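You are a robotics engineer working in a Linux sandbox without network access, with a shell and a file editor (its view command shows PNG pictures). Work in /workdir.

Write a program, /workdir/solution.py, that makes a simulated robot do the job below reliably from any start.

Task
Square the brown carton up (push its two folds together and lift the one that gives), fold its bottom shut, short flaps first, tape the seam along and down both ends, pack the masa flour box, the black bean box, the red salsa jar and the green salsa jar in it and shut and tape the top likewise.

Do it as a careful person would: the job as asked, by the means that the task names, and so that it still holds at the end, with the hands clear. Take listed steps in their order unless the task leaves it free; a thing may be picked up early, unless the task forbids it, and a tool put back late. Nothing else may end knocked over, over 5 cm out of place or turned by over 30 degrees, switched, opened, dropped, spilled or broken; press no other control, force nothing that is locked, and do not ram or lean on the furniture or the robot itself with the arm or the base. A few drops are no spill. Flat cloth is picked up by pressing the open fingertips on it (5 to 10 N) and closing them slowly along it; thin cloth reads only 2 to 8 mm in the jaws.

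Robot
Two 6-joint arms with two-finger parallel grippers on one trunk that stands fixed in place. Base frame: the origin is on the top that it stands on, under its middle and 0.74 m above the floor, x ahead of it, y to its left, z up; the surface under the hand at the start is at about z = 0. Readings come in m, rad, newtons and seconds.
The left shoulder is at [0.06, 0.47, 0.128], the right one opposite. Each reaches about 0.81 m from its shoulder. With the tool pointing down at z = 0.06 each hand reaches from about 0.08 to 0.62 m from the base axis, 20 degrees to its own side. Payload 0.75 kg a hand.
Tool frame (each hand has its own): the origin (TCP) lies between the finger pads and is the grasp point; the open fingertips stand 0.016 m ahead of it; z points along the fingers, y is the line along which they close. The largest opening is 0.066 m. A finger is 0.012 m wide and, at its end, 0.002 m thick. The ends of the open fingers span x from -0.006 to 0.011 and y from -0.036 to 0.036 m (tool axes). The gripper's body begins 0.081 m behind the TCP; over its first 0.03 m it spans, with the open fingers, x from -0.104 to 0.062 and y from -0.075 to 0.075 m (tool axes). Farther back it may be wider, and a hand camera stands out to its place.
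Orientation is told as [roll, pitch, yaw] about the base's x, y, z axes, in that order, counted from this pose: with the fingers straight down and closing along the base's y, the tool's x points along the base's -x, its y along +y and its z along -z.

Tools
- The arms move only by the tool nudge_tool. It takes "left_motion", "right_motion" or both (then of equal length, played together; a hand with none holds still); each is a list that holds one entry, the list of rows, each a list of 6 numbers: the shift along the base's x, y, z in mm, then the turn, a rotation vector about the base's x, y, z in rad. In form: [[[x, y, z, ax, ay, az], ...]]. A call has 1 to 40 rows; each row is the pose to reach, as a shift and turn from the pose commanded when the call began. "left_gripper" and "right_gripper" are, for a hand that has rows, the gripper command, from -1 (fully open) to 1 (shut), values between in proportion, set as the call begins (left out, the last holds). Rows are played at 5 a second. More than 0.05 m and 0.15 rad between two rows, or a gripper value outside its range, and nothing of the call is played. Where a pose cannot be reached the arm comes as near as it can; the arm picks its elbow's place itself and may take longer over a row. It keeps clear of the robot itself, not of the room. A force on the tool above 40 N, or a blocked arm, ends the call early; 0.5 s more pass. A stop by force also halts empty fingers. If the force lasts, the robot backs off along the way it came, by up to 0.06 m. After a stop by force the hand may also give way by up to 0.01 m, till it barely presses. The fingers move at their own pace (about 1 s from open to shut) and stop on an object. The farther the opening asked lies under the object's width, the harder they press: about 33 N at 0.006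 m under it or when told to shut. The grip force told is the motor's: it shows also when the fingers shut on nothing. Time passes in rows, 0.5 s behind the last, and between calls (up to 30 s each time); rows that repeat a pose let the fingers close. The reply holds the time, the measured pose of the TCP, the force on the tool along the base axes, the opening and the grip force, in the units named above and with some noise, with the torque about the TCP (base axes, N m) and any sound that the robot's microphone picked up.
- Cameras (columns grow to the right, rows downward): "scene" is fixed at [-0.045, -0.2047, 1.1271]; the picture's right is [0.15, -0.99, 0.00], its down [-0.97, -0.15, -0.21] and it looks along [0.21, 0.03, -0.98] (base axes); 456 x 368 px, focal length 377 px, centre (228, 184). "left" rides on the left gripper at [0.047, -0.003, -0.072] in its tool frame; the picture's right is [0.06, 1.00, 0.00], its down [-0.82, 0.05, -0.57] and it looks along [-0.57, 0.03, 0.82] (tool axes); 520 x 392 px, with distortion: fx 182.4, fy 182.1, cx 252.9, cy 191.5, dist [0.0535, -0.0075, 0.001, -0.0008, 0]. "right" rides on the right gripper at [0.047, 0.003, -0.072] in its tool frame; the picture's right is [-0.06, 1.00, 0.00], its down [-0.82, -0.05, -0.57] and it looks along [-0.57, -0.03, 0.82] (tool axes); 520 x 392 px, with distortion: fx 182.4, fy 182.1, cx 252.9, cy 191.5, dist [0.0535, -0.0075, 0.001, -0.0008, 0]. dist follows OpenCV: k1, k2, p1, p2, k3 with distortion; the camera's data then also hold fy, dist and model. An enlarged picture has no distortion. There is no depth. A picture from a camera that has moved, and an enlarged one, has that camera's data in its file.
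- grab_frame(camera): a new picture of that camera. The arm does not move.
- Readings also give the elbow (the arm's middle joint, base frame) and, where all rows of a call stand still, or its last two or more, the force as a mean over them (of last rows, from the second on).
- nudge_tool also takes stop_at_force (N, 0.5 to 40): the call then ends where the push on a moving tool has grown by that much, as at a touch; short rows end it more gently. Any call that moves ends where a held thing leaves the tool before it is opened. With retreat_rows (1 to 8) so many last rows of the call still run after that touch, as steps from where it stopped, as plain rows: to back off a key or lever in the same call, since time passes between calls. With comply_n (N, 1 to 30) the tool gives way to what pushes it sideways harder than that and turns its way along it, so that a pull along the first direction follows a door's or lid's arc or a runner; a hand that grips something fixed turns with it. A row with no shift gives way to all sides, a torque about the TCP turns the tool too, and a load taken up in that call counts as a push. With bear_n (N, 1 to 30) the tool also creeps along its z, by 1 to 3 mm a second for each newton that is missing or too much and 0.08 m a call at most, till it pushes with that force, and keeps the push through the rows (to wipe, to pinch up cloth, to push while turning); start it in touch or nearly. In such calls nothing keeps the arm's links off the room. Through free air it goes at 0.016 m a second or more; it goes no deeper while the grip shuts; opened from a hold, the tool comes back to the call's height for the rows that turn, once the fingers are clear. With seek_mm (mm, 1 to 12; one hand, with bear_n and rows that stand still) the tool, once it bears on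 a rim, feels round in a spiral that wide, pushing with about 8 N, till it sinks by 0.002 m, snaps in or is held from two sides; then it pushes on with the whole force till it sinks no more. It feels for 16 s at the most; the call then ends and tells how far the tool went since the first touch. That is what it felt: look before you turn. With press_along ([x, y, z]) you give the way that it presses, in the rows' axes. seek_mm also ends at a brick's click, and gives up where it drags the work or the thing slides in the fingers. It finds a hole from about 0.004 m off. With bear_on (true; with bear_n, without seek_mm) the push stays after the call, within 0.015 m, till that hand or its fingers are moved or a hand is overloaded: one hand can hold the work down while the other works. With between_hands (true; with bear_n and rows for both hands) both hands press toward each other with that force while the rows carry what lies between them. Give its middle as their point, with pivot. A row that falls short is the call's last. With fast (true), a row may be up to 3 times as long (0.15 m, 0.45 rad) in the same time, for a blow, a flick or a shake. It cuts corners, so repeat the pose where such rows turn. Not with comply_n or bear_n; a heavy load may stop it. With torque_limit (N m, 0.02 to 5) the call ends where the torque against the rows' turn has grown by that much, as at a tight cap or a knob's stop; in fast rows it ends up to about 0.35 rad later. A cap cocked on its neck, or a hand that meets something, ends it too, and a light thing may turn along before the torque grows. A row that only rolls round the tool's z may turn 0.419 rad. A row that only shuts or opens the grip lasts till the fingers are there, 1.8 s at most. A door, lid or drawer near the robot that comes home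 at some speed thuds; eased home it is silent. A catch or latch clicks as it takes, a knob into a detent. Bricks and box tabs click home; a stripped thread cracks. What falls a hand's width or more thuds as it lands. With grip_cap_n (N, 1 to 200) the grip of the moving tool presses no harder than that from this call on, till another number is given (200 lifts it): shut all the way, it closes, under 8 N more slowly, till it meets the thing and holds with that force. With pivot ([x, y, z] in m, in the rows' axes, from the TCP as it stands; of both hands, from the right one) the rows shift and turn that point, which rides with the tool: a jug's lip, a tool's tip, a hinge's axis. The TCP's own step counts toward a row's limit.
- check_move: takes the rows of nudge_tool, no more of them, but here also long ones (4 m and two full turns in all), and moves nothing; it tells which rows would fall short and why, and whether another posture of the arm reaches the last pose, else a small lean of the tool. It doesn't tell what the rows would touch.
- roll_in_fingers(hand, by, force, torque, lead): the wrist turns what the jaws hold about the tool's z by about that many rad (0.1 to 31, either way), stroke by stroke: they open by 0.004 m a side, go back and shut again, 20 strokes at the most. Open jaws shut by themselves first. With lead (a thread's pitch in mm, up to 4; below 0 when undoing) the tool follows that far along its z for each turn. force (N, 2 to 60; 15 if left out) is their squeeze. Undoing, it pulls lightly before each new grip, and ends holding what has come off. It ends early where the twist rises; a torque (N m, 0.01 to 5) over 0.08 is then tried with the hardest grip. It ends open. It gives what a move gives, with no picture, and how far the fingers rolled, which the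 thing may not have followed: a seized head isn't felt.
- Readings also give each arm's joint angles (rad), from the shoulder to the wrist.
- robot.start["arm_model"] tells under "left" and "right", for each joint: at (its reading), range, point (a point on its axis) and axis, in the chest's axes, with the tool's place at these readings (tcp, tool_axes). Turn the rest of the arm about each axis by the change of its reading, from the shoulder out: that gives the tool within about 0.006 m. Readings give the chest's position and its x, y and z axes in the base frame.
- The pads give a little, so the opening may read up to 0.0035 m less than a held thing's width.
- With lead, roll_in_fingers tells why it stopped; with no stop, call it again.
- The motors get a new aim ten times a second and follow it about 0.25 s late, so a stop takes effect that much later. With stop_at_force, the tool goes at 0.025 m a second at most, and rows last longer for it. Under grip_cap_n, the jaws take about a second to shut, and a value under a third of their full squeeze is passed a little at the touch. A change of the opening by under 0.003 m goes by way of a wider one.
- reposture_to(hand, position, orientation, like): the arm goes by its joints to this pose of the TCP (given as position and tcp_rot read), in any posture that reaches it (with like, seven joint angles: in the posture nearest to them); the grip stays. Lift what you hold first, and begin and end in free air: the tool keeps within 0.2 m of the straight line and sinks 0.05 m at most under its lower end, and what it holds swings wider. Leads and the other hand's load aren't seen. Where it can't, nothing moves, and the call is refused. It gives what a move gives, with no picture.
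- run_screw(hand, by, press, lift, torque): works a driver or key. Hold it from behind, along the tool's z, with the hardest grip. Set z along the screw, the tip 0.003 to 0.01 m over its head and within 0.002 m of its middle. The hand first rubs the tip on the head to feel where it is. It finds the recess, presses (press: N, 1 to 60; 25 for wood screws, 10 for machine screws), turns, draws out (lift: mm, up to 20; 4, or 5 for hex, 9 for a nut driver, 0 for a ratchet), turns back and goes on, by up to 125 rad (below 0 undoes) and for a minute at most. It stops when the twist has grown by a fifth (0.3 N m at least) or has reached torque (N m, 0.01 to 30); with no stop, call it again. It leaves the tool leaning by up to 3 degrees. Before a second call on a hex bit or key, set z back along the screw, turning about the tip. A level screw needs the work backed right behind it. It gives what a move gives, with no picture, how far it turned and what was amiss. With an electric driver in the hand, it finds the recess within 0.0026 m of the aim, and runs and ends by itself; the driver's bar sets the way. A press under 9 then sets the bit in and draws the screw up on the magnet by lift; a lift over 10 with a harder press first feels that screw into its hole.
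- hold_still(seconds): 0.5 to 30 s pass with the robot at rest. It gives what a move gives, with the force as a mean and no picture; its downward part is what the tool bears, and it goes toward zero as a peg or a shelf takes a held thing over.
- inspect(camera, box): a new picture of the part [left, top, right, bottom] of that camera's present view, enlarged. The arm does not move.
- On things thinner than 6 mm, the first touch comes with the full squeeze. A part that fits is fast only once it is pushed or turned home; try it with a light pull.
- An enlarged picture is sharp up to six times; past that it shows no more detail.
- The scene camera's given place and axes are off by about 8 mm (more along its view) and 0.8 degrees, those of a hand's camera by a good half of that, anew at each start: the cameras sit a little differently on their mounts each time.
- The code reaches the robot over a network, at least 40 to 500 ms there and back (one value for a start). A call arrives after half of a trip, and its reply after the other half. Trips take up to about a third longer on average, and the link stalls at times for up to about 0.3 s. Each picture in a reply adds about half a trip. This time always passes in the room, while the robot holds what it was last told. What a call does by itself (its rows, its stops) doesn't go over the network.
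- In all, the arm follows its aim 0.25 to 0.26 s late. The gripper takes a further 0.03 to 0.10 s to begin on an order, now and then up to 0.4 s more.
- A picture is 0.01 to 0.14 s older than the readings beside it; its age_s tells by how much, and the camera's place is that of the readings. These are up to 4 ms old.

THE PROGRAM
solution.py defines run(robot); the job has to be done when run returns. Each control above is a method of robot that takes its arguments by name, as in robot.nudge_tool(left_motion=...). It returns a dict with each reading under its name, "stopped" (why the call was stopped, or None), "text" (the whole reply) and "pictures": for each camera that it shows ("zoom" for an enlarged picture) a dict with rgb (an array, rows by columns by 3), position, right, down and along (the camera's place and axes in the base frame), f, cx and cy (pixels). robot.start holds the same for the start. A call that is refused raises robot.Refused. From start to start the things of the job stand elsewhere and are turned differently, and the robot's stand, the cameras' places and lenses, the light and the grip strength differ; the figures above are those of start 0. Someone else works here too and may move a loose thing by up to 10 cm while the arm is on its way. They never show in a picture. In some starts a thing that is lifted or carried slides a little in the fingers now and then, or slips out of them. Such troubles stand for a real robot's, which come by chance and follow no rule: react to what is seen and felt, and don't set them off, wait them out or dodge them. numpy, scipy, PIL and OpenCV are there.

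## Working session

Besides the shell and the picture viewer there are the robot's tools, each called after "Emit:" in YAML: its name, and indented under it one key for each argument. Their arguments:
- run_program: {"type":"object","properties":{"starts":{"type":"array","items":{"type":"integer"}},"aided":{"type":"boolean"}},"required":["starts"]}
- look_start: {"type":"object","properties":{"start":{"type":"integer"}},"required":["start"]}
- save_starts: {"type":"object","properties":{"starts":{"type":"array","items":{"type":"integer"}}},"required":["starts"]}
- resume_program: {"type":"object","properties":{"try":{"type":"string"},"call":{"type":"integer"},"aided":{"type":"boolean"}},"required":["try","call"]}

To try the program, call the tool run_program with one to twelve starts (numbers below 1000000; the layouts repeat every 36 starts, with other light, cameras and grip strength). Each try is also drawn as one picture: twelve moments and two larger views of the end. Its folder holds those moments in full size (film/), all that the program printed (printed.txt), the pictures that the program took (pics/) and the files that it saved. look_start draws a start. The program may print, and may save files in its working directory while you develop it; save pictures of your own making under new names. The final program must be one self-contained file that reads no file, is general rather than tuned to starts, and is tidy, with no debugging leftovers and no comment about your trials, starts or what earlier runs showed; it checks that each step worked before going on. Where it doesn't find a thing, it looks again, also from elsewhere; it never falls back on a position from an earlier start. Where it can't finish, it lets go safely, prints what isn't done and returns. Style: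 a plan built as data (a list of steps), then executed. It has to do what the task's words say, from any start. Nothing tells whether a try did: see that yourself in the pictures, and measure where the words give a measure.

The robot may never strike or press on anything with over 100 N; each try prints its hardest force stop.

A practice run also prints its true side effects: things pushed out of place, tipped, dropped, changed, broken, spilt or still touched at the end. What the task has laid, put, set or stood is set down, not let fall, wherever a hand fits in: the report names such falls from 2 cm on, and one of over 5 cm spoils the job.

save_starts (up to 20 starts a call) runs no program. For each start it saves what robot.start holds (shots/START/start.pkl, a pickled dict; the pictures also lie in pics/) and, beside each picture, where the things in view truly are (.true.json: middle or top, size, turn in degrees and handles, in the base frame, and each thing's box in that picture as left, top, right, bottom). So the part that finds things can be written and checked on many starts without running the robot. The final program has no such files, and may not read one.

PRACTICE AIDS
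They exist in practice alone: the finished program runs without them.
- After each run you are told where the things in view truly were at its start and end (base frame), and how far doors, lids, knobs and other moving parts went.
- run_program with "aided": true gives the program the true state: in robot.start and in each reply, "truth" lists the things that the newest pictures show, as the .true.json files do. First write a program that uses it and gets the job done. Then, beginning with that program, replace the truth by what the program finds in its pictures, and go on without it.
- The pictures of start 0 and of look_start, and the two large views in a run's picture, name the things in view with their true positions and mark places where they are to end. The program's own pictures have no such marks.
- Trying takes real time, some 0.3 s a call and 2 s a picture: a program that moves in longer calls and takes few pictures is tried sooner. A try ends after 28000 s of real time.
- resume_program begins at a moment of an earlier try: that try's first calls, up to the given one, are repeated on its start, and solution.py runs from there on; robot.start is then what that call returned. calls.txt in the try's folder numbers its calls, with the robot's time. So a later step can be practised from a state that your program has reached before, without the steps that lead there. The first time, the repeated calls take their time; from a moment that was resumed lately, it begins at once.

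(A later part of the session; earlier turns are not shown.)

```bash
cd /workdir && ls runs | tail -5 && ls runs/098_start121 && cat mk.sh && cat dev/parts.txt && wc -l dev/*.py
```

```text
097_start118
097_start119
097_start121
097_start27
098_start121
calls.txt
film
film.png
log.txt
pics
printed.txt
solution.py
view_far.png
view_near.png
wall_far.png
wall_near.png
#!/bin/bash
# mk.sh [dev files...]: with no arguments the final program is built
cd /workdir/dev
if [ $# = 0 ]; then cat $(cat parts.txt) > ../solution.py; else cat $(cat parts.txt) dbg.py "$@" > ../solution.py; fi
python3 -m py_compile ../solution.py
kin.py cam.py see.py space.py rig.py calib.py things.py steps.py steps2.py plan.py
   194 dev/calib.py
    33 dev/cam.py
    38 dev/collect.py
   210 dev/dbg.py
    21 dev/e13.py
     4 dev/go.py
   187 dev/kin.py
    90 dev/plan.py
   273 dev/rig.py
   132 dev/see.py
    76 dev/space.py
   447 dev/steps.py
   328 dev/steps2.py
   330 dev/things.py
    21 dev/x1.py
    24 dev/x2.py
   102 dev/xh.py
  2510 total
```

View /workdir/runs/098_start121/wall_near.png

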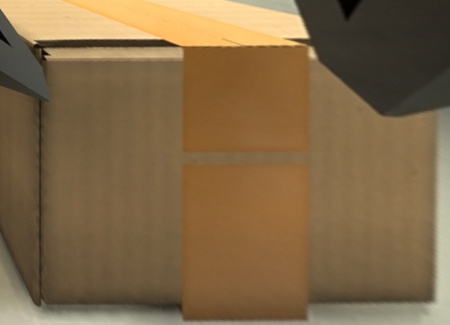

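View /workdir/runs/098_start121/wall_far.png

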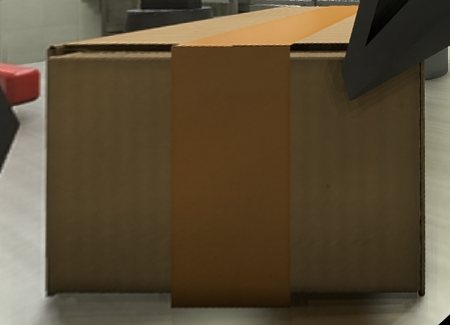

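View /workdir/runs/098_start121/view_near.png

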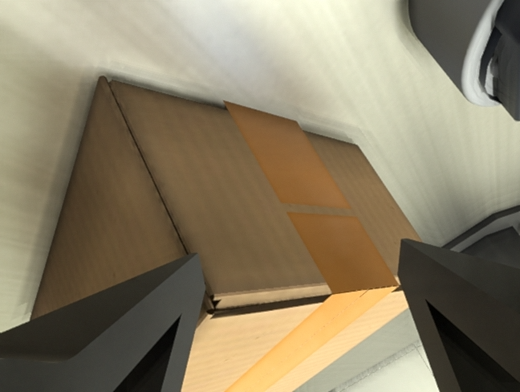

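View /workdir/runs/098_start121/view_far.png

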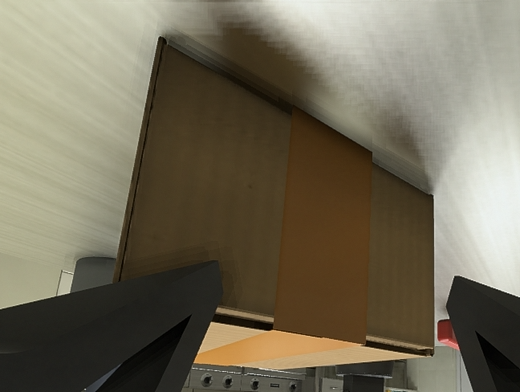

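```bash
cd /workdir && cat dev/steps.py
```

```text
# ---- Hand poses at the work ----

def slant(d, dip):
    """Tool axes with the fingers along the level direction d, dipped by some degrees, and closing level."""
    c, s = np.cos(rad(dip)), np.sin(rad(dip))
    return aim(c * d - s * Z, -s * d - c * Z)


def tips(p, R):
    """The tool pose that has p midway between the fingertips."""
    return pose(p - R @ vec(0.0035, 0, 0.017), R)


def finger(p, R, d, gap=OPEN):
    """The tool pose that has the tip of the finger on the side of d at p."""
    return tips(p - R[:, 1] * np.sign(R[:, 1] @ d) * (gap / 2 + 0.001), R)


def on_wall(p, R, d):
    """The tool pose whose fingertips touch a wall at p with their leading corners, coming along d."""
    return tips(p - d * 0.005 * abs(R[:, 0] @ d), R)


def clamp(job, middle, axis, half, turns, force=0.0):
    """Poses of both hands that hold the carton between them along an axis that points to the left."""
    pair = []
    for arm, d, R in zip((job.left, job.right), (-axis, axis), turns):
        pair.append(arm.pressing(on_wall(middle - d * half, R, d), force * d))
    return pair


# ---- Clearing the table and packing ----

PARKS = [SHOULDER['left'] * (1, 1, 0) + 0.38 * heading(a) for a in (0.46, 0.2, -0.06, -0.32)]
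# Where each of the goods goes in the carton, and the side that the hand camera is on then.
SEATS = {MASA: (-0.05, -0.021, -X), BEANS: (0.052, -0.019, -X), RED_JAR: (-0.044, 0.039, Y), GREEN_JAR: (0.044, 0.039, Y)}


def best_grip(job, arm, name, depths, tilts):
    """The grip on one of the goods, as a tool pose in its frame, that leaves the most room; and that room."""
    space, place, options = job.space(arm, (name, 'table')), job.places[name], [(-1, None)]
    for turn in np.arange(0, 2 * np.pi, np.pi / 12 if name in JARS else np.pi):
        for depth in depths:
            for tilt in tilts:
                grip = pose((0, 0, GOODS[name][1][2] - depth), rz(turn) @ DOWN @ ry(-tilt))
                joints = [ik(arm.side, shift(place @ grip, up * Z)) for up in (0, 0.075)]
                if min(margin(q) for q in joints) > 0.12 and min(q[2] for q in joints) > 0.4:
                    room = min(0.008, *(space.gaps(q).min() for q in joints))
                    options.append((room - 0.012 * tilt - 0.2 * (depths[0] - depth) - 0.001 * abs(joints[0][5]), grip))
    return max(options, key=lambda option: option[0])


def pick(job, arm, name, depths, tilts):
    """Looks at one of the goods from above and grips it; returns the grip."""
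    for _ in range(4):
        before, grip = job.places[name], best_grip(job, arm, name, depths, tilts)[1]
        if grip is None:
            raise Trouble('the %s is out of reach' % name)
        job.travel(arm, shift(before @ grip, 0.075 * Z), before @ grip, gap=OPEN)
        if not job.see_good(arm, name):
            job.forget(name)
            recount_goods(job)
        elif apart(job.places[name], before)[0] < 0.012:
            break
    else:
        raise Trouble('the %s is not where it was' % name)
    if name in JARS:
        job.places[name][:3, :3] = before[:3, :3]
    take_hold(job, arm, name, job.places[name] @ grip, grip)
    return grip


def take_hold(job, arm, name, hold, grip):
    """Lowers the open hand to a pose and shuts it; `grip` is that pose in the frame of what it takes."""
    size, arm.took = GOODS[name][1], hold
    job.move(arm, shift(hold, 0.045 * Z))
    job.settle(arm)
    job.move(arm, hold, speed=0.08)
    if arm.T[2, 3] - hold[2, 3] > 0.008:
        raise Trouble('the fingers came down on something by the %s' % name)
    job.grip(arm, 0)
    check_held(arm, name)
    job.forget(name)
    hull = [(x * (size[0] / 2 - 0.024), 0, z, 0.03) for x in (-1, 1) for z in (0.026, size[2] - 0.022)]
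    arm.load = np.array([(*at(inv(grip), ball[:3]), ball[3]) for ball in hull])
    arm.holds, arm.burden = name, vec(0, 0, 0.03, 0.2)


def check_held(arm, name):
    if abs(arm.gap + 0.002 - GOODS[name][1][1]) > 0.007:
        raise Trouble('the %s is not between the fingers' % name)


def release(job, arm, gap):
    arm.holds, arm.load, arm.burden = None, None, np.zeros(4)
    job.grip(arm, gap)


def carry(job, arm, name, to):
    """Sets one of the goods down elsewhere, carrying it low."""
    grip = pick(job, arm, name, (0.02, 0.004), (0, 0.25, 0.5))
    place = pose(to, rz(bearing(to - SHOULDER[arm.side]) - bearing(-grip[:3, 0])))
    job.move(arm, shift(arm.aimed, 0.02 * Z), speed=0.08)
    set_down(job, arm, name, place, grip)


def set_down(job, arm, name, place, grip):
    """Stands what a hand holds on the table, and looks that it stays there."""
    job.travel(arm, shift(place @ grip, 0.02 * Z), place @ grip)
    check_held(arm, name)
    job.move(arm, place @ grip, speed=0.05)
    release(job, arm, OPEN)
    job.note_good(name, ground(place))
    job.move(arm, shift(place @ grip, 0.075 * Z))
    if not job.see_good(arm, name):
        raise Trouble('the %s does not stand where it was put' % name)


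def righting_grip(job, arm, name):
    """The roomiest slanted hold on the fallen jar, the same in the jar's frame, and where the jar is to stand."""
    middle, lid = vec(*job.fallen[:2], 0.027), heading(job.fallen[2])
    space, options = job.space(arm, [name]), []
    for tilt, side, turn in product(rad((45, 32, 20)), (1, -1), (0, 0.7, -0.7)):
        hold = pose(middle, aim(-Z * np.cos(tilt) - lid * np.sin(tilt), side * lid))
        grip = pose(0.036 * Z, aim(X * np.cos(tilt) - Z * np.sin(tilt), side * Z))
        place = flat((*middle[:2], bearing(middle - SHOULDER[arm.side]) + turn))
        joints = [ik(arm.side, shift(T, up * Z)) for T in (hold, place @ grip) for up in (0, 0.075)]
        if min(margin(q) for q in joints) > 0.1 and min(abs(q[4]) for q in joints) > 0.3:
            room = min(0.008, *(space.gaps(q).min() for q in joints))
            options.append((room - 0.0005 * length(joints), hold, grip, place))
    if not options:
        raise Trouble('the fallen %s is out of reach' % name)
    return max(options, key=lambda option: option[0])[1:]


def stand_jar(job, name):
    """Finds a jar that has fallen over, grips it from the side of its lid, and turns it upright."""
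    job.search('the ' + name, job.places[name][:3, 3], lambda views: len(views) > 2 and job.find_fallen(views, name))
    arm = job.left if job.fallen[1] > 0 else job.right
    job.watch(arm, vec(*job.fallen[:2], 0), 0.08)
    if not job.find_fallen([job.look(arm.side, corners(vec(*job.fallen[:2], 0), vec(0.1, 0.1, 0)))], name):
        raise Trouble('the fallen %s is not where it was' % name)
    hold, grip, place = righting_grip(job, arm, name)
    job.travel(arm, shift(hold, 0.075 * Z), hold, gap=OPEN)
    take_hold(job, arm, name, hold, grip)
    job.move(arm, shift(hold, 0.035 * Z), speed=0.06)
    set_down(job, arm, name, place, grip)


def recount_goods(job):
    """Looks for the goods anew if one of them has been lost."""
    for name in GOODS:
        try:
            if name not in job.pieces:
                job.search('the ' + name, job.places[name][:3, 3], lambda views: len(views) > 2 and job.find_goods(views))
        except Trouble:
            if name not in JARS:
                raise
            stand_jar(job, name)


def survey(job):
    """Finds the goods, the tape gun and the flat carton."""
    job.search('the tape gun', vec(0.33, -0.4, 0), job.find_gun)
    job.search('one of the things', vec(0.15, -0.05, 0), lambda views: len(views) > 2 and job.find_goods(views) and job.find_blank(views))
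    job.gun_home = job.places['gun']
    job.forget('unseen things')


def clear_table(job):
    """Parks the goods at the left; the right hand first passes over what the left one cannot reach."""
    def room(p, but=None):
        return min(np.linalg.norm(job.places[name][:3, 3] - p) for name in GOODS if name != but)

    def rating(arm, name):
        return best_grip(job, arm, name, (0.02, 0.004), (0, 0.25, 0.5))[0]

    recount_goods(job)
    for _ in range(2 * len(GOODS)):
        waiting = [name for name in GOODS if job.places[name][0, 3] < 0.3 or job.places[name][1, 3] < 0.31]
        if not waiting:
            return
        job.travel(job.right, REST['right'])
        name = max(waiting, key=lambda name: rating(job.left, name) + 0.03 * job.places[name][1, 3])
        if rating(job.left, name) < -0.02:
            name = max(waiting, key=lambda name: rating(job.right, name))
            job.travel(job.left, REST['left'])
            between = [vec(x, y, 0) for x in (0.22, 0.17, 0.27) for y in (0.02, 0.06, -0.02)]
            carry(job, job.right, name, max(between, key=lambda p: min(room(p, name), 0.13)))
            job.travel(job.right, REST['right'])
        carry(job, job.left, name, max(PARKS, key=lambda p: min(room(p, name), 0.085)))
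    raise Trouble('the table could not be cleared')


def pack(job, name):
    """Lowers one of the goods into its seat in the carton, and looks that it stands there."""
    arm, (x, y, side), size, C = job.left, SEATS[name], GOODS[name][1], job.carton
    foot = at(C, (x, y, -0.045))
    seat = pose(foot + (size[2] - 0.002) * Z, C[:3, :3] @ aim(-Z, side))
    way = [pose(at(C, (0.6 * x, 0.1, 0.195)), rot(C[:3, 0], rad(-15)) @ seat[:3, :3]),
           shift(seat, 0.105 * Z + 0.02 * C[:3, 1]), shift(seat, 0.08 * Z)]

    def is_in():
        job.move(arm, way[1])
        found = job.see_packed(name, foot)
        job.move(arm, way[0])
        return found

    if name not in job.pieces:
        job.travel(arm, *way, gap=OPEN)
        if is_in():
            return
    recount_goods(job)
    job.travel(job.right, REST['right'])
    pick(job, arm, name, (0.002,), (0,))
    job.move(arm, shift(arm.aimed, 0.1 * Z), speed=0.06)
    job.travel(arm, *way, seat)
    job.move(arm, *way[1:], speed=0.1)
    job.settle(arm)
    check_held(arm, name)
    job.move(arm, seat, speed=0.06)
    if arm.T[2, 3] - seat[2, 3] > 0.025:
        job.move(arm, *way[::-1], speed=0.1)
        raise Trouble('the %s does not go down into the carton' % name)
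    release(job, arm, size[1] + 0.005)
    job.move(arm, way[2])
    job.grip(arm, OPEN)
    if not is_in():
        raise Trouble('the %s does not stand in the carton' % name)


# ---- Making up the carton ----

BLANK_SPOT, AJAR = vec(0.215, 0.06, 0), rad(10)
STOOD = flat((*SPOT[:2], rad(80)), ON_FLAPS)
# Angle and radius of the fingertip about the lower right crease; it aims inside the fold's arc so as to bear down on it.
UP_TO_SQUARE = ((25, 0.145), (45, 0.145), (60, 0.144), (70, 0.141), (80, 0.136), (88, 0.124), (92, 0.118))
PAST_SQUARE = ((103, 0.11), (114, 0.106), (124, 0.1))


def slide_path(job, start, goal):
    """Places (x, y, turn) through which the flat carton can slide without meeting anything."""
    posts = [(0, 0, 0.058)] + [(*at(job.places['gun'], ball[:3])[:2], ball[3] + 0.004) for ball in GUN_BALLS]
    sheet = job.boxes['leaflet'][0]
    posts += [(*at(sheet, (x, 0.133 / -sheet[2, 1], -0.03))[:2], 0.02) for x in np.linspace(-0.21, 0.21, 8)]
    posts, weights = np.array(posts), np.r_[30, [8] * len(GUN_BALLS), [30] * 8]
    n = int(np.linalg.norm((goal - start) * (1, 1, 0.25)) / 0.025) + 2

    def misfit(x):
        way = np.vstack([start, x.reshape(-1, 3), goal])
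        out = [np.diff(way, axis=0) * (1, 1, 0.25), np.diff(way, 2, axis=0) * (1, 1, 0.25)]
        for place in way[1:-1]:
            d = abs(at(inv(flat(place)), posts * (1, 1, 0)))[:, :2] - (0.126, 0.181)
            out.append((np.linalg.norm(d.clip(0), axis=1) + d.max(1).clip(None, 0) - posts[:, 2]).clip(None, 0) * weights)
        return np.concatenate([part.ravel() for part in out])

    t = np.linspace(0, 1, n + 1)[1:-1, None]
    first = start + (goal - start) * t ** (0.4, 1.3, 1)
    return np.vstack([start, least_squares(misfit, first.ravel(), max_nfev=40).x.reshape(-1, 3), goal])


def slide_to_middle(job):
    """Presses the right fingertips on the flat carton and draws it in front of the robot, looking after each stretch."""
    arm = job.right
    for _ in range(9):
        if not job.find_blank(job.carton_views(job.pieces['carton'], [] if job.blank[1] < -0.1 else job.arms.values())):
            job.search('the flat carton', job.places['carton'][:3, 3], job.find_blank)
        there = (abs(job.blank - BLANK_SPOT)[:2] < (0.018, 0.03)).all()
        if there and -0.35 < job.blank[2] < 0.18:
            return
        # The carton turns only while it slides, so one that lies askew is first drawn back.
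        goal = BLANK_SPOT - (0, 0.1 * there, 0)
        touch = tips(vec(0, np.interp(job.blank[1], (-0.3, 0), (0.09, -0.05)), 0.0105), aim(-Z, -Y))
        way = [x for x in slide_path(job, job.blank, goal)[:10] if (flat(x) @ touch)[1, 3] < 0.04]
        poses = [flat(x) @ touch for x in way]
        job.travel(job.left, REST['left'])
        job.travel(arm, shift(poses[0], 0.06 * Z), *poses, gap=OPEN)
        if not job.still_there(arm, 'carton'):
            job.rest()
            continue
        job.move(arm, shift(poses[0], 0.01 * Z), arm.pressing(poses[0], -8 * Z), speed=0.06)
        job.move(arm, *[arm.pressing(T, -8 * Z + 3 * unit(T[:3, 3] - S[:3, 3])) for S, T in zip(poses, poses[1:])], speed=0.07)
        job.move(arm, shift(arm.T, 0.05 * Z), speed=0.08)
        job.blank = way[-1]
        job.note('carton', flat(way[-1]), blank_shape(way[-1]), flat(way[-1]), (0.126, 0.181, 0.011, 0))
        job.travel(arm, REST['right'])
    raise Trouble('the flat carton did not slide into place')


def feel_table(job, arm, T):
    """Lowers a hand in short steps until the table bears it; returns how far above a pose that is."""
    for z in np.arange(0.008, -0.018, -0.002):
        job.move(arm, shift(T, z * Z), speed=0.06)
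        height = arm.T[2, 3] - T[2, 3]
        if arm.force[2] > 10 and height > z + 0.001:
            job.move(arm, shift(T, (height + 0.008) * Z), speed=0.03)
            return height
    raise Trouble('the table was not felt')


def push_folds(job, height):
    """Pushes the two folds together with a fingertip each, lifts the right one, and bends the creases past square."""
    left, right, tube = job.left, job.right, job.tube
    B, opening = flat(tube) @ pose(-0.075 * Y), np.degrees(tube[3])
    f, s = B[:3, 0], B[:3, 1]
    turns, errors = [aim(d * np.cos(rad(dip)) - Z * np.sin(rad(dip)), -f) for d, dip in ((-s, 45), (s, 60))], np.zeros(2)

    def at_left(y, z):
        return finger(at(B, (0, y, z + errors[0])), turns[0], s, 0.012)

    def at_right(y, z):
        return finger(at(B, (0, y, z + errors[1])), turns[1], -s, 0.022)

    def on_arc(angle, radius, depth=0.0):
        return at_right(-0.03 - radius * np.cos(rad(angle)), 0.0037 + radius * np.sin(rad(angle))) @ pose(depth * Z)

    def gives():
        job.travel(right, at_right(-0.212, 0.04), at_right(-0.212, 0), gap=0.022)
        errors[1] = feel_table(job, right, at_right(-0.212, 0.0012))
        job.move(right, at_right(-0.205, height), at_right(-0.19, height), speed=0.03)
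        job.settle(left, right, within=0.0007, tries=3)
        job.move_both((at_left(0.176, 0.0035), at_right(-0.175, height)), speed=0.03)
        for angles in ((8, 14, 20, 26, 31), (36,)):
            job.move(right, *[on_arc(angle, 0.145) for angle in angles], speed=0.05)
            if apart(left.T, right.T)[0] - apart(left.aimed, right.aimed)[0] > 0.018:
                job.move(right, on_arc(20, 0.15), at_right(-0.18, height), at_right(-0.21, 0.015), at_right(-0.21, 0.06), speed=0.06)
                return False
        return True

    job.travel(left, at_left(0.195, 0.04), at_left(0.195, 0), gap=0.012)
    errors[0] = feel_table(job, left, at_left(0.195, 0.0012))
    job.move(left, at_left(0.19, 0.0035), speed=0.03)
    astray = at(inv(B), BLANK_SPOT)[1]
    if astray < -0.045:
        return job.move(left, at_left(0.18 + astray, 0.004), at_left(0.2 + astray, 0.06), speed=0.05)
    if tube[3] > AJAR:
        job.move(left, at_left(0.178, 0.0035), speed=0.03)
        job.travel(right, on_arc(opening, 0.153, -0.04), on_arc(opening, 0.153), gap=OPEN)
        job.move(right, on_arc(opening, 0.153, 0.01), speed=0.05)
        job.grip(right, 0.022)
    elif not gives():
        return job.move(left, at_left(0.195, 0.012), at_left(0.195, 0.06), speed=0.06)
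    job.note_tube((*tube[:3], rad(75)))
    job.move(right, *[on_arc(*place) for place in UP_TO_SQUARE if place[0] > opening + 5], speed=0.05)
    job.move(left, shift(left.aimed, 0.03 * s + 0.01 * Z), shift(left.aimed, 0.06 * s + 0.07 * Z))
    job.travel(left, REST['left'])
    job.move(right, *[on_arc(*place) for place in PAST_SQUARE], speed=0.05)
    job.move(right, *[on_arc(*place) for place in (*PAST_SQUARE[1::-1], (90, 0.14), (70, 0.17), (50, 0.19))], speed=0.08)


def size_up(job):
    """Looks how far the lying carton is open; one that does not lie there has to be standing."""
    job.carton = None
    if not job.find_tube(job.carton_views(job.pieces['carton'], job.arms.values(), 0.09)):
        job.note_carton(STOOD, (0, 0, 0, 0))
        job.see_carton()


def square_up(job):
    """Opens the carton until it stays about square, trying other heights on a fold that does not give."""
    for height in (0.0105, 0.012, 0.009, 0.0105, 0.012, None):
        if job.tube is not None:
            size_up(job)
        if job.tube is None or job.tube[3] < AJAR:
            slide_to_middle(job)
            job.note_tube((*at(flat(job.blank), 0.075 * Y)[:2], job.blank[2], 0.03))
        elif job.tube[3] > rad(68):
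            return
        if height:
            push_folds(job, height)
    raise Trouble('the fold does not give')


def stand_up(job):
    """Holds the lying carton by its short walls and stands it on its top flaps."""
    if job.carton is not None:
        return
    T, angle = flat(job.tube), job.tube[3]
    middle, yaw = at(T, CARD * Z + 0.075 * vec(0, -np.cos(angle), np.sin(angle))), job.tube[2] + np.pi / 2
    spot, across = STOOD[:3, 3], ground(STOOD)[2]

    def held(p, yaw, roll, half=0.106, force=6):
        u = heading(yaw)
        Q = rot(u, rad(roll))
        return clamp(job, p + 0.035 * Q[:, 2], u, half, [Q @ aim(d, -Z) for d in (-u, u)], force)

    way = [held(middle + 0.02 * Z, yaw, 0, 0.145, 0), held(middle, yaw, 0, 0.13, 0), held(middle, yaw, 0),
           held(middle + 0.07 * Z, yaw, 0), *[held(spot + 0.045 * Z, across, roll) for roll in (30, 60, 90)],
           held(spot, across, 90), held(spot, across, 90, 0.145, 0)]
    job.travel_both(way)
    job.move_both(way[1])
    job.settle(job.left, job.right)
    job.move_both(way[2], speed=0.04)
    job.move_both(*way[3:-2], speed=0.1)
    job.move_both(*way[-2:], speed=0.05)
    job.note_carton(STOOD, (0, 0, 0, 0))
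    job.see_carton()


def crease_short_flaps(job):
    """Folds the short flaps right in once, from both sides, so that they stay half shut."""
    C = job.carton

    def pushed(angle, dip):
        return [C @ tips(on_flap(name, angle, 0.05, 0.005), slant(FLAPS[name][0], dip)) for name in ('far', 'near')]

    way = [pushed(-40, 25)] + [pushed(angle, 35 + 0.2 * angle) for angle in np.linspace(-10, 105, 9)]
    job.travel_both([[shift(T, -0.02 * T[:3, 2]) for T in way[0]]] + way)
    job.move_both(*way, speed=0.08)
    job.move_both(*way[::-1])
    job.note_carton(C, (50, 50, 0, 0))


def turn_by_walls(job, to_go):
    """Holds the standing carton by two walls and takes it to its spot, turning it by up to about a quarter of the way round."""
    start, level = vec(*job.carton[:2, 3], SPOT[2] + to_go), job.carton[2, 3]
    quarters = max(0, np.ceil((to_go - rad(100)) / rad(90)))
    start[2] -= quarters * rad(90)
    half = 0.076 if quarters % 2 else 0.106
    dip, gap, height, lift, force = (0, OPEN, 0.005, 0.012, 6) if level == ON_FLAPS else (rad(30), 0, 0.03, 0.004, 9)

    def held(t, up=0.0, wide=0.0):
        x = start + (SPOT - start) * t * (1, 1, 1.045)
        way = heading(np.interp(x[2], rad((23, 80, 113)), rad((58, 80, 95))))
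        turns = [aim(d * np.cos(dip) - Z * np.sin(dip), np.cross(Z, way)) for d in (-way, way)]
        return clamp(job, vec(x[0], x[1], level + height + up), heading(x[2]), half + wide, turns, 0 if wide else min(force, 5 + 10 * t))

    way = [held(0, 0, 0.03), held(0), *[held(t, lift) for t in np.linspace(0, 1, 9)], held(1), held(1, 0, 0.024)]
    job.travel_both(way, (gap, gap))
    job.move_both(way[1], speed=0.04)
    job.move_both(*way[2:-2], speed=0.06, spin=0.25)
    job.move_both(*way[-2:], speed=0.05)
    job.note_carton(flat(SPOT + (0, 0, quarters * rad(90)), level), job.flaps.values())


def bring_to_spot(job, slack=1.0):
    """Looks at the standing carton, and turns and shifts it until it stands on its spot."""
    for i in range(5):
        job.see_carton()
        off = ground(job.carton) - SPOT
        off[2] = (off[2] + rad(30)) % (2 * np.pi) - rad(30)
        if (abs(off) < vec(0.01, 0.012, rad(4)) * (slack + 0.3 * i)).all():
            return
        turn_by_walls(job, off[2])
    raise Trouble('the carton does not stay on its spot')
```

```bash
cd /workdir && cat dev/steps2.py dev/plan.py
```

```text
def turn_over(job):
    """Holds the carton by its long walls and turns it onto its taped bottom."""
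    C = job.carton
    s = C[:3, 1]

    def held(level, roll, dip, half=0.076, force=8):
        turns = [rot(s, rad(roll + lead)) @ aim(d, Z) @ ry(rad(-dip)) for d, lead in ((-s, 25), (s, 0))]
        return clamp(job, vec(*C[:2, 3], level) - 0.012 * rot(s, rad(roll))[:, 2], s, half, turns, force)

    way = [held(ON_FLAPS, 0, 15, 0.11, 0), held(ON_FLAPS, 0, 15), *[held(0.185, roll, 0) for roll in range(0, 181, 30)],
           held(0.085, 180, -15), held(ON_BOTTOM - 0.003, 180, -15), held(ON_BOTTOM, 180, -15, 0.1, 0)]
    job.travel_both(way)
    job.settle(job.left, job.right)
    job.move_both(way[1], speed=0.04)
    job.move_both(*way[2:-2], speed=0.1)
    job.move_both(*way[-2:], speed=0.05)
    job.note_carton(flat(ground(C), ON_BOTTOM), (0, 0, 0, 0))


def spread(job, names):
    """Bends two facing flaps outward, so that they leave room for the hand."""
    C = job.carton
    back, tilts, end = (Y, (15, 22), -90) if 'left' in names else (-X, (0, 15), -52)

    def pushed(angle, up=0.0):
        return [C @ tips(on_flap(name, angle, 0.058, -0.006) + up * Z, aim(rot(np.cross(FLAPS[name][0], Z), rad(tilt)) @ -Z, back))
                for name, tilt in zip(names, tilts)]

    way = [pushed(20, 0.04)] + [pushed(angle) for angle in np.linspace(20, end, 8)]
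    job.travel_both(way)
    job.settle(job.left, job.right)
    job.move_both(*way[1:], speed=0.06)
    job.move_both(*way[-2:2:-1], way[0])
    job.note_carton(C, [0.4 * end if name in names else angle for name, angle in job.flaps.items()])


def open_wide(job):
    """Bends all four top flaps outward."""
    for names, least in ((('left', 'right'), -25), (('far', 'near'), -6)):
        if max(job.flaps[name] for name in names) > least:
            job.rest()
            spread(job, names)
    job.see_carton()
    if max(job.flaps['left'], job.flaps['right']) > -25:
        raise Trouble('the long flaps do not stay open')


# ---- Shutting ----

def fold_short_flaps(job):
    """Folds a short flap in with a finger of each hand; the left hand then holds both down."""
    left, right, C = job.left, job.right, job.carton

    def far(angle, up=0.0):
        radius, y = np.interp(angle, (15, 55), (0.06, 0.069)), np.interp(angle, (15, 42, 70), (0.01, 0.027, 0.039))
        return C @ finger(on_flap('far', angle, radius, 0.001) + (0, y, up - 0.001), slant(-Y, np.interp(angle, (15, 70), (76, 90))), X)

    def near(angle, up=0.0):
        radius, spin = np.interp(angle, (-10, 40), (0.058, 0.035)), np.interp(angle, (-40, 10), (-22, 0))
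        return C @ finger(on_flap('near', angle, radius, 0.001) + (0, -0.038, up - 0.001), slant(heading(rad(90 + spin)), 90), X)

    if min(job.flaps['far'], job.flaps['near']) < 70:
        angles = [(-42, -45), (-25, -27), (-10, -10), (15, 10), (42, 35)]
        angles = [a for a in angles if a[0] > min(job.flaps['far'], job.flaps['near']) - 36] or angles[-1:]
        way = [(far(angles[0][0], 0.04), near(angles[0][1] - 5, 0.05))] + [(far(a), near(b)) for a, b in angles]
        # The first stroke breaks the creases; in the second, easier one the fingers slide to their places.
        way += [(far(55), near(55)), (far(70), near(75, -0.002)), (far(82), near(96, -0.006)), (far(90, -0.014), near(96, -0.008))] * 2
        job.travel_both(way)
        job.settle(left, right)
        job.move_both(way[1], speed=0.05)
        if max(arm.T[2, 3] - T[2, 3] for arm, T in zip((left, right), way[1])) > 0.008:
            raise Trouble('a finger came down on a short flap')
        job.move_both(*way[2:], speed=0.05)
        job.move(right, *[shift(near(90, up), -back * C[:3, 0]) for up, back in ((0.006, 0.008), (0.012, 0.03), (0.06, 0.045))])
    elif job.flaps['left'] < 12:
        job.travel(left, far(90, 0.1), far(90), gap=OPEN)
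        job.settle(left)
    else:
        return
    job.move(left, far(90, -0.024), speed=0.05)
    if left.T[2, 3] > far(90, 0.005)[2, 3]:
        raise Trouble('the short flaps are not shut')
    job.note_carton(C, (90, 90, job.flaps['right'], job.flaps['left']))
    job.pressed = True


def fold_long_flaps(job):
    """Folds the right flap over the short ones; the right hand then straddles that edge while the left flap is folded."""
    left, right, C = job.left, job.right, job.carton
    if min(job.flaps['right'], job.flaps['left']) > 35:
        return

    def pushed(name, angle, radius, dip, x):
        return C @ tips(on_flap(name, angle, radius, 0.004) + (x, 0, -0.001), slant(FLAPS[name][0], dip))

    def sweep(name):
        return np.linspace(max(job.flaps[name] - 28, -72), 100, 14)

    def astride(spin, tilt, up=0.0):
        d = rz(rad(-spin)) @ -X
        R = rot(np.cross(d, Z), rad(tilt)) @ rz(rad(-spin)) @ slant(Y, 90)
        return C @ finger(vec(-0.024, -0.024, TOP + up), R, d)

    def held_down(poses, force):
        return [right.pressing(T, -force * Z) for T in poses]

    way = [pushed('right', angle, np.interp(angle, (45, 90), (0.062, 0.051)), 18, 0.01) for angle in sweep('right')]
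    upright = [pushed('right', 90, 0.051, dip, 0.01) for dip in (18, 42, 66, 90)]
    upright += [astride(spin, tilt) for spin, tilt in ((10, -4), (40, -4), (75, -4), (90, 5), (90, 36))]
    job.travel(right, shift(way[0], -0.02 * C[:3, 1]), *way, *upright, gap=OPEN)
    job.move(right, *way, *held_down(upright[:1], 10), speed=0.06)
    if right.T[2, 3] - upright[0][2, 3] > 0.015:
        raise Trouble('the right flap is not shut')
    job.note_carton(C, (90, 90, 90, job.flaps['left']))
    if job.pressed:
        job.move(left, shift(left.aimed, 0.06 * Z), shift(left.aimed, 0.125 * Z + 0.03 * C[:3, 1]))
        job.pressed = False
    way = [pushed('left', angle, 0.062, 61, -0.02) for angle in sweep('left')]
    beside = shift(way[0], 0.02 * C[:3, 1])
    job.travel(left, shift(beside, 0.06 * Z + 0.05 * C[:3, 1]), beside, *way, gap=OPEN)
    job.move(right, *held_down(upright, 8), *held_down(upright[-1:], 13), speed=0.08, spin=0.5)
    job.move(left, shift(beside, 0.05 * Z), beside, speed=0.1)
    job.move(left, *way, speed=0.06)
    job.move(left, *way[:-8:-2], shift(way[-7], 0.04 * Z + 0.04 * C[:3, 1]))
    job.move(right, *[shift(astride(90, 36, up), -out * C[:3, 1]) for up, out in ((0.015, 0.003), (0.045, 0.02), (0.075, 0.06))], speed=0.08)
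    job.note_carton(C, (87, 87, 48, 48))


def hold_seam(job):
    """Presses the long flaps shut with the left hand, and looks that they are."""
    if job.pressed:
        return
    bring_to_spot(job, 1.25)
    if min(job.flaps['near'], job.flaps['far']) < 65 or min(job.flaps.values()) < 25:
        raise Trouble('a flap stands open')
    press_seam(job, -0.055)
    job.see_carton([job.right])
    if min(job.flaps.values()) < 70 or abs(at(inv(job.carton), job.left.T[:3, 3])[1]) > 0.018:
        raise Trouble('the long flaps are not shut')


def press_seam(job, x):
    """Presses the two left fingertips on the long flaps, one on each side of the seam."""
    arm, C = job.left, job.carton
    R = aim(rot(Y, rad(-7)) @ -Z, X) if x < 0 else aim(-Z, -X)
    aside = FLAP / 2 * (np.sin(rad(job.flaps['right'])) - np.sin(rad(job.flaps['left'])))
    way = [C @ tips(vec(x, y, TOP + up), rot(X, rad(-tilt)) @ R) for y, up, tilt in ((aside, 0.07, 16), (aside, 0.045, 9), (0, -0.001, 0))]
    job.travel(arm, *way, gap=OPEN)
    job.settle(arm)
    job.move(arm, way[1], arm.pressing(way[2], -16 * Z), speed=0.06)
    if abs(arm.T[2, 3] - way[2][2, 3]) > 0.01:
        raise Trouble('the long flaps are not shut')
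    job.note_carton(C, (90, 90, 90, 90))
    job.pressed = True


def leave_seam(job):
    arm, start = job.left, job.left.T
    job.move(arm, shift(start, 0.01 * Z), speed=0.05)
    job.move(arm, *[shift(start, job.carton[:3, :3] @ by) for by in ((0, 0.01, 0.04), (0.018, 0.07, 0.055), (0.03, 0.18, 0.08))])
    job.pressed = False


# ---- Taping ----

# Where the roller lands, in the carton's frame; the way that the card faces there; how the handle leans.
SEAM = [(vec(min(x, 0.091), 0, 0.066), Z, np.interp(x, (-0.1, 0.02, 0.1), (30, -5, 5))) for x in 0.09625 - 0.0175 * np.arange(12)]
WALL = [(vec(-0.123, 0, z), -X, lean) for z, lean in ((0.04, 95), (0.023, 93), (0.005, 90))]


def gun_at(job, p, lean):
    """The tool pose that has the roller at p, and the handle leaning toward the near end by some degrees."""
    # At the near wall the wrist is near the end of its travel, the more so when the gun has swung between the fingers.
    yaw = np.interp(lean, (35, 60), (0, np.clip(job.gun_grip[0, 2] + 0.09, 0, 0.26)))
    R = rz(yaw) @ ry(rad(-lean)) @ np.column_stack([-Z, X, -Y])
    return job.carton @ pose(p + (-0.02 * yaw, 0.005, 0), R) @ shift(job.gun_grip, -job.felt * X)


def gun_way(job, G):
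    """Tool poses that tip the lying gun up over its roller's edge and bring it, hanging, beside the carton."""
    edge = pose(at(G, (0.012, 0, -0.029)))
    way = [shift(edge, up * Z) @ pose(0, rot(G[:3, 1], rad(angle))) @ inv(edge) @ G @ job.gun_grip
           for angle, up in ((0, 0), (15, 0.002), (30, 0.002), (45, 0.003), (60, 0.01))]
    beside = gun_at(job, vec(0.02, -0.15, 0.15 - job.carton[2, 3]), 0)
    return way + [shift(blend(way[-1], beside, 0.25), 0.015 * Z), beside]


def locate_gun(job):
    """Looks at the lying gun from above its handle."""
    arm = job.right
    job.gun_grip, job.gun_seen, job.felt = GUN_GRIP, np.zeros(5), 0.0
    for _ in range(4):
        G = job.places['gun']
        job.travel(arm, shift(G @ GUN_GRIP, 0.08 * Z), *gun_way(job, G), gap=0.05)
        if not job.see_gun():
            job.search('the tape gun', G[:3, 3], job.find_gun, [arm])
        elif apart(job.places['gun'] @ GUN_GRIP, G @ GUN_GRIP)[0] < 0.012:
            break
    else:
        raise Trouble('the tape gun is not where it was')
    # A gun that somebody has moved belongs where it now lies; a short way may also be the flat carton's doing.
    if gun_is_out(job) and not job.gun_dropped:
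        job.gun_home = blend(job.gun_home, job.places['gun'], 1 if gun_is_out(job, 2) else 0.5)


def gun_is_out(job, slack=1):
    distance, angle = apart(job.places['gun'] @ pose(GUN_MIDDLE), job.gun_home @ pose(GUN_MIDDLE))
    return distance > 0.03 * slack or angle > rad(20) * slack


def raise_gun(job):
    """Grips the gun's handle and raises it."""
    arm, G = job.right, job.places['gun']
    way = gun_way(job, G)
    job.move(arm, shift(way[0], 0.04 * Z))
    job.settle(arm)
    job.move(arm, way[0], speed=0.08)
    job.grip(arm, 0)
    check_gun(job)
    job.see_gun_grip()
    job.forget('gun', 'handle')
    arm.holds, arm.burden = 'gun', vec(-0.06, 0, 0, 0.3)
    job.move(arm, *way[1:5], speed=0.1)
    arm.burden = vec(-0.06, 0, 0, 0.45)
    job.move(arm, *way[5:])


def check_gun(job):
    if not 0.017 < job.right.gap < 0.03:
        raise Trouble('the tape gun is not between the fingers')


def dab(job, p, normal, lean):
    """Presses the roller down on one place until tape is heard to come off the roll; False if it never is."""
    arm, along = job.right, np.cross(normal, Y)
    for force, aside, ahead in ((7, 0, 0), (9, 0, 0.004), (10, -0.007, -0.004), (10, 0.007, 0)):
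        spot, roller, facing = p + aside * Y + ahead * along, inv(job.gun_grip)[:3, 3], job.carton[:3, :3] @ normal
        touch = gun_at(job, spot, lean)
        on = arm.pressing(touch, -force * facing, roller)
        job.move(arm, shift(touch, 0.007 * facing), on, on, speed=0.06, spin=0.4)
        if np.linalg.norm(np.cross((arm.T - on)[:3, 3], facing)) > 0.012 and normal[2]:
            job.move(arm, shift(arm.T, 0.04 * Z), speed=0.06)
            raise Trouble('the roller has run off the carton')
        # Where the roller is held up tells how much longer the gun is than it looks.
        heard, early = job.heard, (at(arm.T, roller) - at(touch, roller)) @ facing + 0.002
        job.felt = np.clip(job.felt + early, -0.012, 0.018)
        job.move(arm, gun_at(job, spot + 0.007 * normal, lean), speed=0.06)
        check_gun(job)
        if 'rip' in heard + job.heard:
            return True
        job.see_gun_grip()
    return False


def lay(job, landings):
    """Sticks the tape down on a row of places, of which one may be missed."""
    misses = 0
    for landing in landings:
        misses += not dab(job, *landing)
        if misses > 1:
            raise Trouble('the tape does not stick')


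def guide(job, *stops, speed=0.06):
    """Takes the roller through places (x, z, lean) over the seam, or (x, z, lean, y) beside it."""
    job.see_gun_grip()
    job.move(job.right, *[gun_at(job, vec(x, sum(y), z), lean) for x, z, lean, *y in stops], speed=speed, spin=0.5)


def tape_seam(job):
    """Lays a strip along the seam; the left hand makes way and then holds the carton behind the gun."""
    guide(job, (0.06, 0.085, 0, -0.13), (0.091, 0.085, 4, -0.03), speed=0.1)
    guide(job, (0.091, 0.08, 4))
    lay(job, SEAM[:5])
    leave_seam(job)
    job.see_gun_grip()
    lay(job, SEAM[5:])
    press_seam(job, 0.06)


def overlap(job):
    """Starts a second strip on the end of the first."""
    guide(job, (-0.062, 0.085, 19, -0.13), (-0.062, 0.082, 19), speed=0.1)
    job.see_gun_grip()
    lay(job, SEAM[-3:])


def tape_near_end(job):
    """Takes the strip down the near wall, tears it off, and looks that it holds."""
    guide(job, (-0.1, 0.075, 35), (-0.129, 0.073, 60), (-0.131, 0.045, 95))
    lay(job, WALL)
    guide(job, (-0.135, 0.005, 75), (-0.145, 0.003, 30), (-0.16, 0.003, 15), (-0.16, 0.05, 15, -0.12))
    if 'snap' not in job.heard:
        raise Trouble('the tape was not heard to part')
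    guide(job, (-0.1, 0.06, 10, -0.15), speed=0.1)
    leave_seam(job)
    job.see_carton([job.left])
    if min(job.flaps.values()) < 70:
        raise Trouble('the tape does not hold the flaps')


def swap_ends(job):
    """Counts the far end as the near one, so that the carton has half a turn to go to its spot."""
    job.note_carton(job.carton @ pose(0, rz(np.pi)), job.flaps.values())


def put_gun_back(job):
    """Lays the gun down where it belongs."""
    arm = job.right
    if not arm.holds:
        locate_gun(job)
        if not gun_is_out(job):
            return
        raise_gun(job)
    job.travel(arm, *gun_way(job, job.gun_home)[:3:-1])
    job.see_gun_grip()
    way = gun_way(job, shift(job.gun_home, 0.001 * Z))
    job.move(arm, *way[:3:-1])
    arm.burden = vec(-0.06, 0, 0, 0.3)
    job.move(arm, *way[3::-1], speed=0.08)
    release(job, arm, 0.05)
    job.note_gun(job.gun_home)
    job.move(arm, shift(way[0], 0.08 * Z))
    job.gun_dropped = not job.see_gun() or gun_is_out(job)
    if job.gun_dropped:
        raise Trouble('the tape gun does not lie in its place')


# ---- The plan ----

def lay_down(job, arm):
    """Puts what a hand still holds back where it was taken from."""
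    name = arm.holds
    if name == 'gun' and arm.gap > 0.01:
        put_gun_back(job)
    elif name in GOODS and arm.gap > 0.01:
        job.travel(arm, shift(arm.took, 0.03 * Z), arm.took)
        job.move(arm, arm.took, speed=0.05)
        job.note_good(name, ground(job.places[name]))


def let_go(job, arm):
    """Frees a hand and takes it a little way clear, by the first way that works."""
    if arm.holds == 'gun':
        job.gun_dropped = True
        job.note_gun(job.places['gun'])
    with suppress(Trouble):
        job.anchor(arm, arm.q)
    if arm.holds or arm.squeeze > 3:
        release(job, arm, OPEN)
    away = heading(bearing(arm.T[:3, 3] - job.other(arm).T[:3, 3]))
    for by in (0.02 * Z - 0.04 * arm.T[:3, 2], 0.01 * Z + 0.03 * away, 0.04 * Z):
        with suppress(Trouble):
            return job.move(arm, shift(arm.aimed, by), speed=0.08)


def back_off(job):
    """Lays down what the hands hold and takes them clear of the work."""
    for step, *args in [(step, arm) for step in (lay_down, let_go) for arm in (job.right, job.left)] + [(Job.rest,)]:
        try:
            step(job, *args)
        except Exception as trouble:
            print('While backing off: %s.' % trouble)
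    job.pressed = False


def sealing(side):
    """The stages that shut and tape the side of the carton that is up; each end is taped while it faces the robot."""
    take_gun = [(locate_gun,), (raise_gun,)]
    return [
        Stage('shut the ' + side, [(bring_to_spot,), (fold_short_flaps,), (fold_long_flaps,), (hold_seam,)]),
        Stage('tape the %s seam and one end' % side, [(hold_seam,), *take_gun, (tape_seam,), (tape_near_end,)]),
        Stage('put the tape gun back', [(put_gun_back,), (swap_ends,)]),
        Stage('tape the other end of the ' + side, [(bring_to_spot,), (press_seam, 0.07), *take_gun, (overlap,), (tape_near_end,)]),
        Stage('put the tape gun back', [(put_gun_back,)]),
    ]


# A stage is a list of steps with their arguments. After trouble the hands back off and the stage begins again.
Stage = namedtuple('Stage', 'what steps')
PLAN = [
    Stage('calibrate the arms and cameras', [(calibrate,)]),
    Stage('find the things', [(survey,)]),
    Stage('clear the table', [(clear_table,)]),
    Stage('square the carton up and stand it on its top', [(square_up,), (stand_up,)]),
    Stage('crease the short bottom flaps', [(Job.see_carton,), (crease_short_flaps,)]),
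    *sealing('bottom'),
    Stage('turn the carton over', [(bring_to_spot,), (turn_over,)]),
    Stage('open the top', [(bring_to_spot,), (open_wide,)]),
    *[Stage('pack the ' + name, [(pack, name)]) for name in GOODS],
    *sealing('top'),
    Stage('take the hands clear', [(Job.rest,)]),
]
ATTEMPTS = 6


def perform(job, stage):
    """Runs one stage; False if it fails every time."""
    for _ in range(ATTEMPTS):
        try:
            for step, *args in stage.steps:
                step(job, *args)
            return True
        except Exception as trouble:
            print('Could not %s: %s.' % (stage.what, trouble))
        back_off(job)
    return False


def run(robot):
    job = Job(robot)
    for i, stage in enumerate(PLAN):
        if not perform(job, stage):
            print('Not done: %s.' % '; '.join(later.what for later in PLAN[i:]))
            return
    print('The carton is packed and taped.')
```

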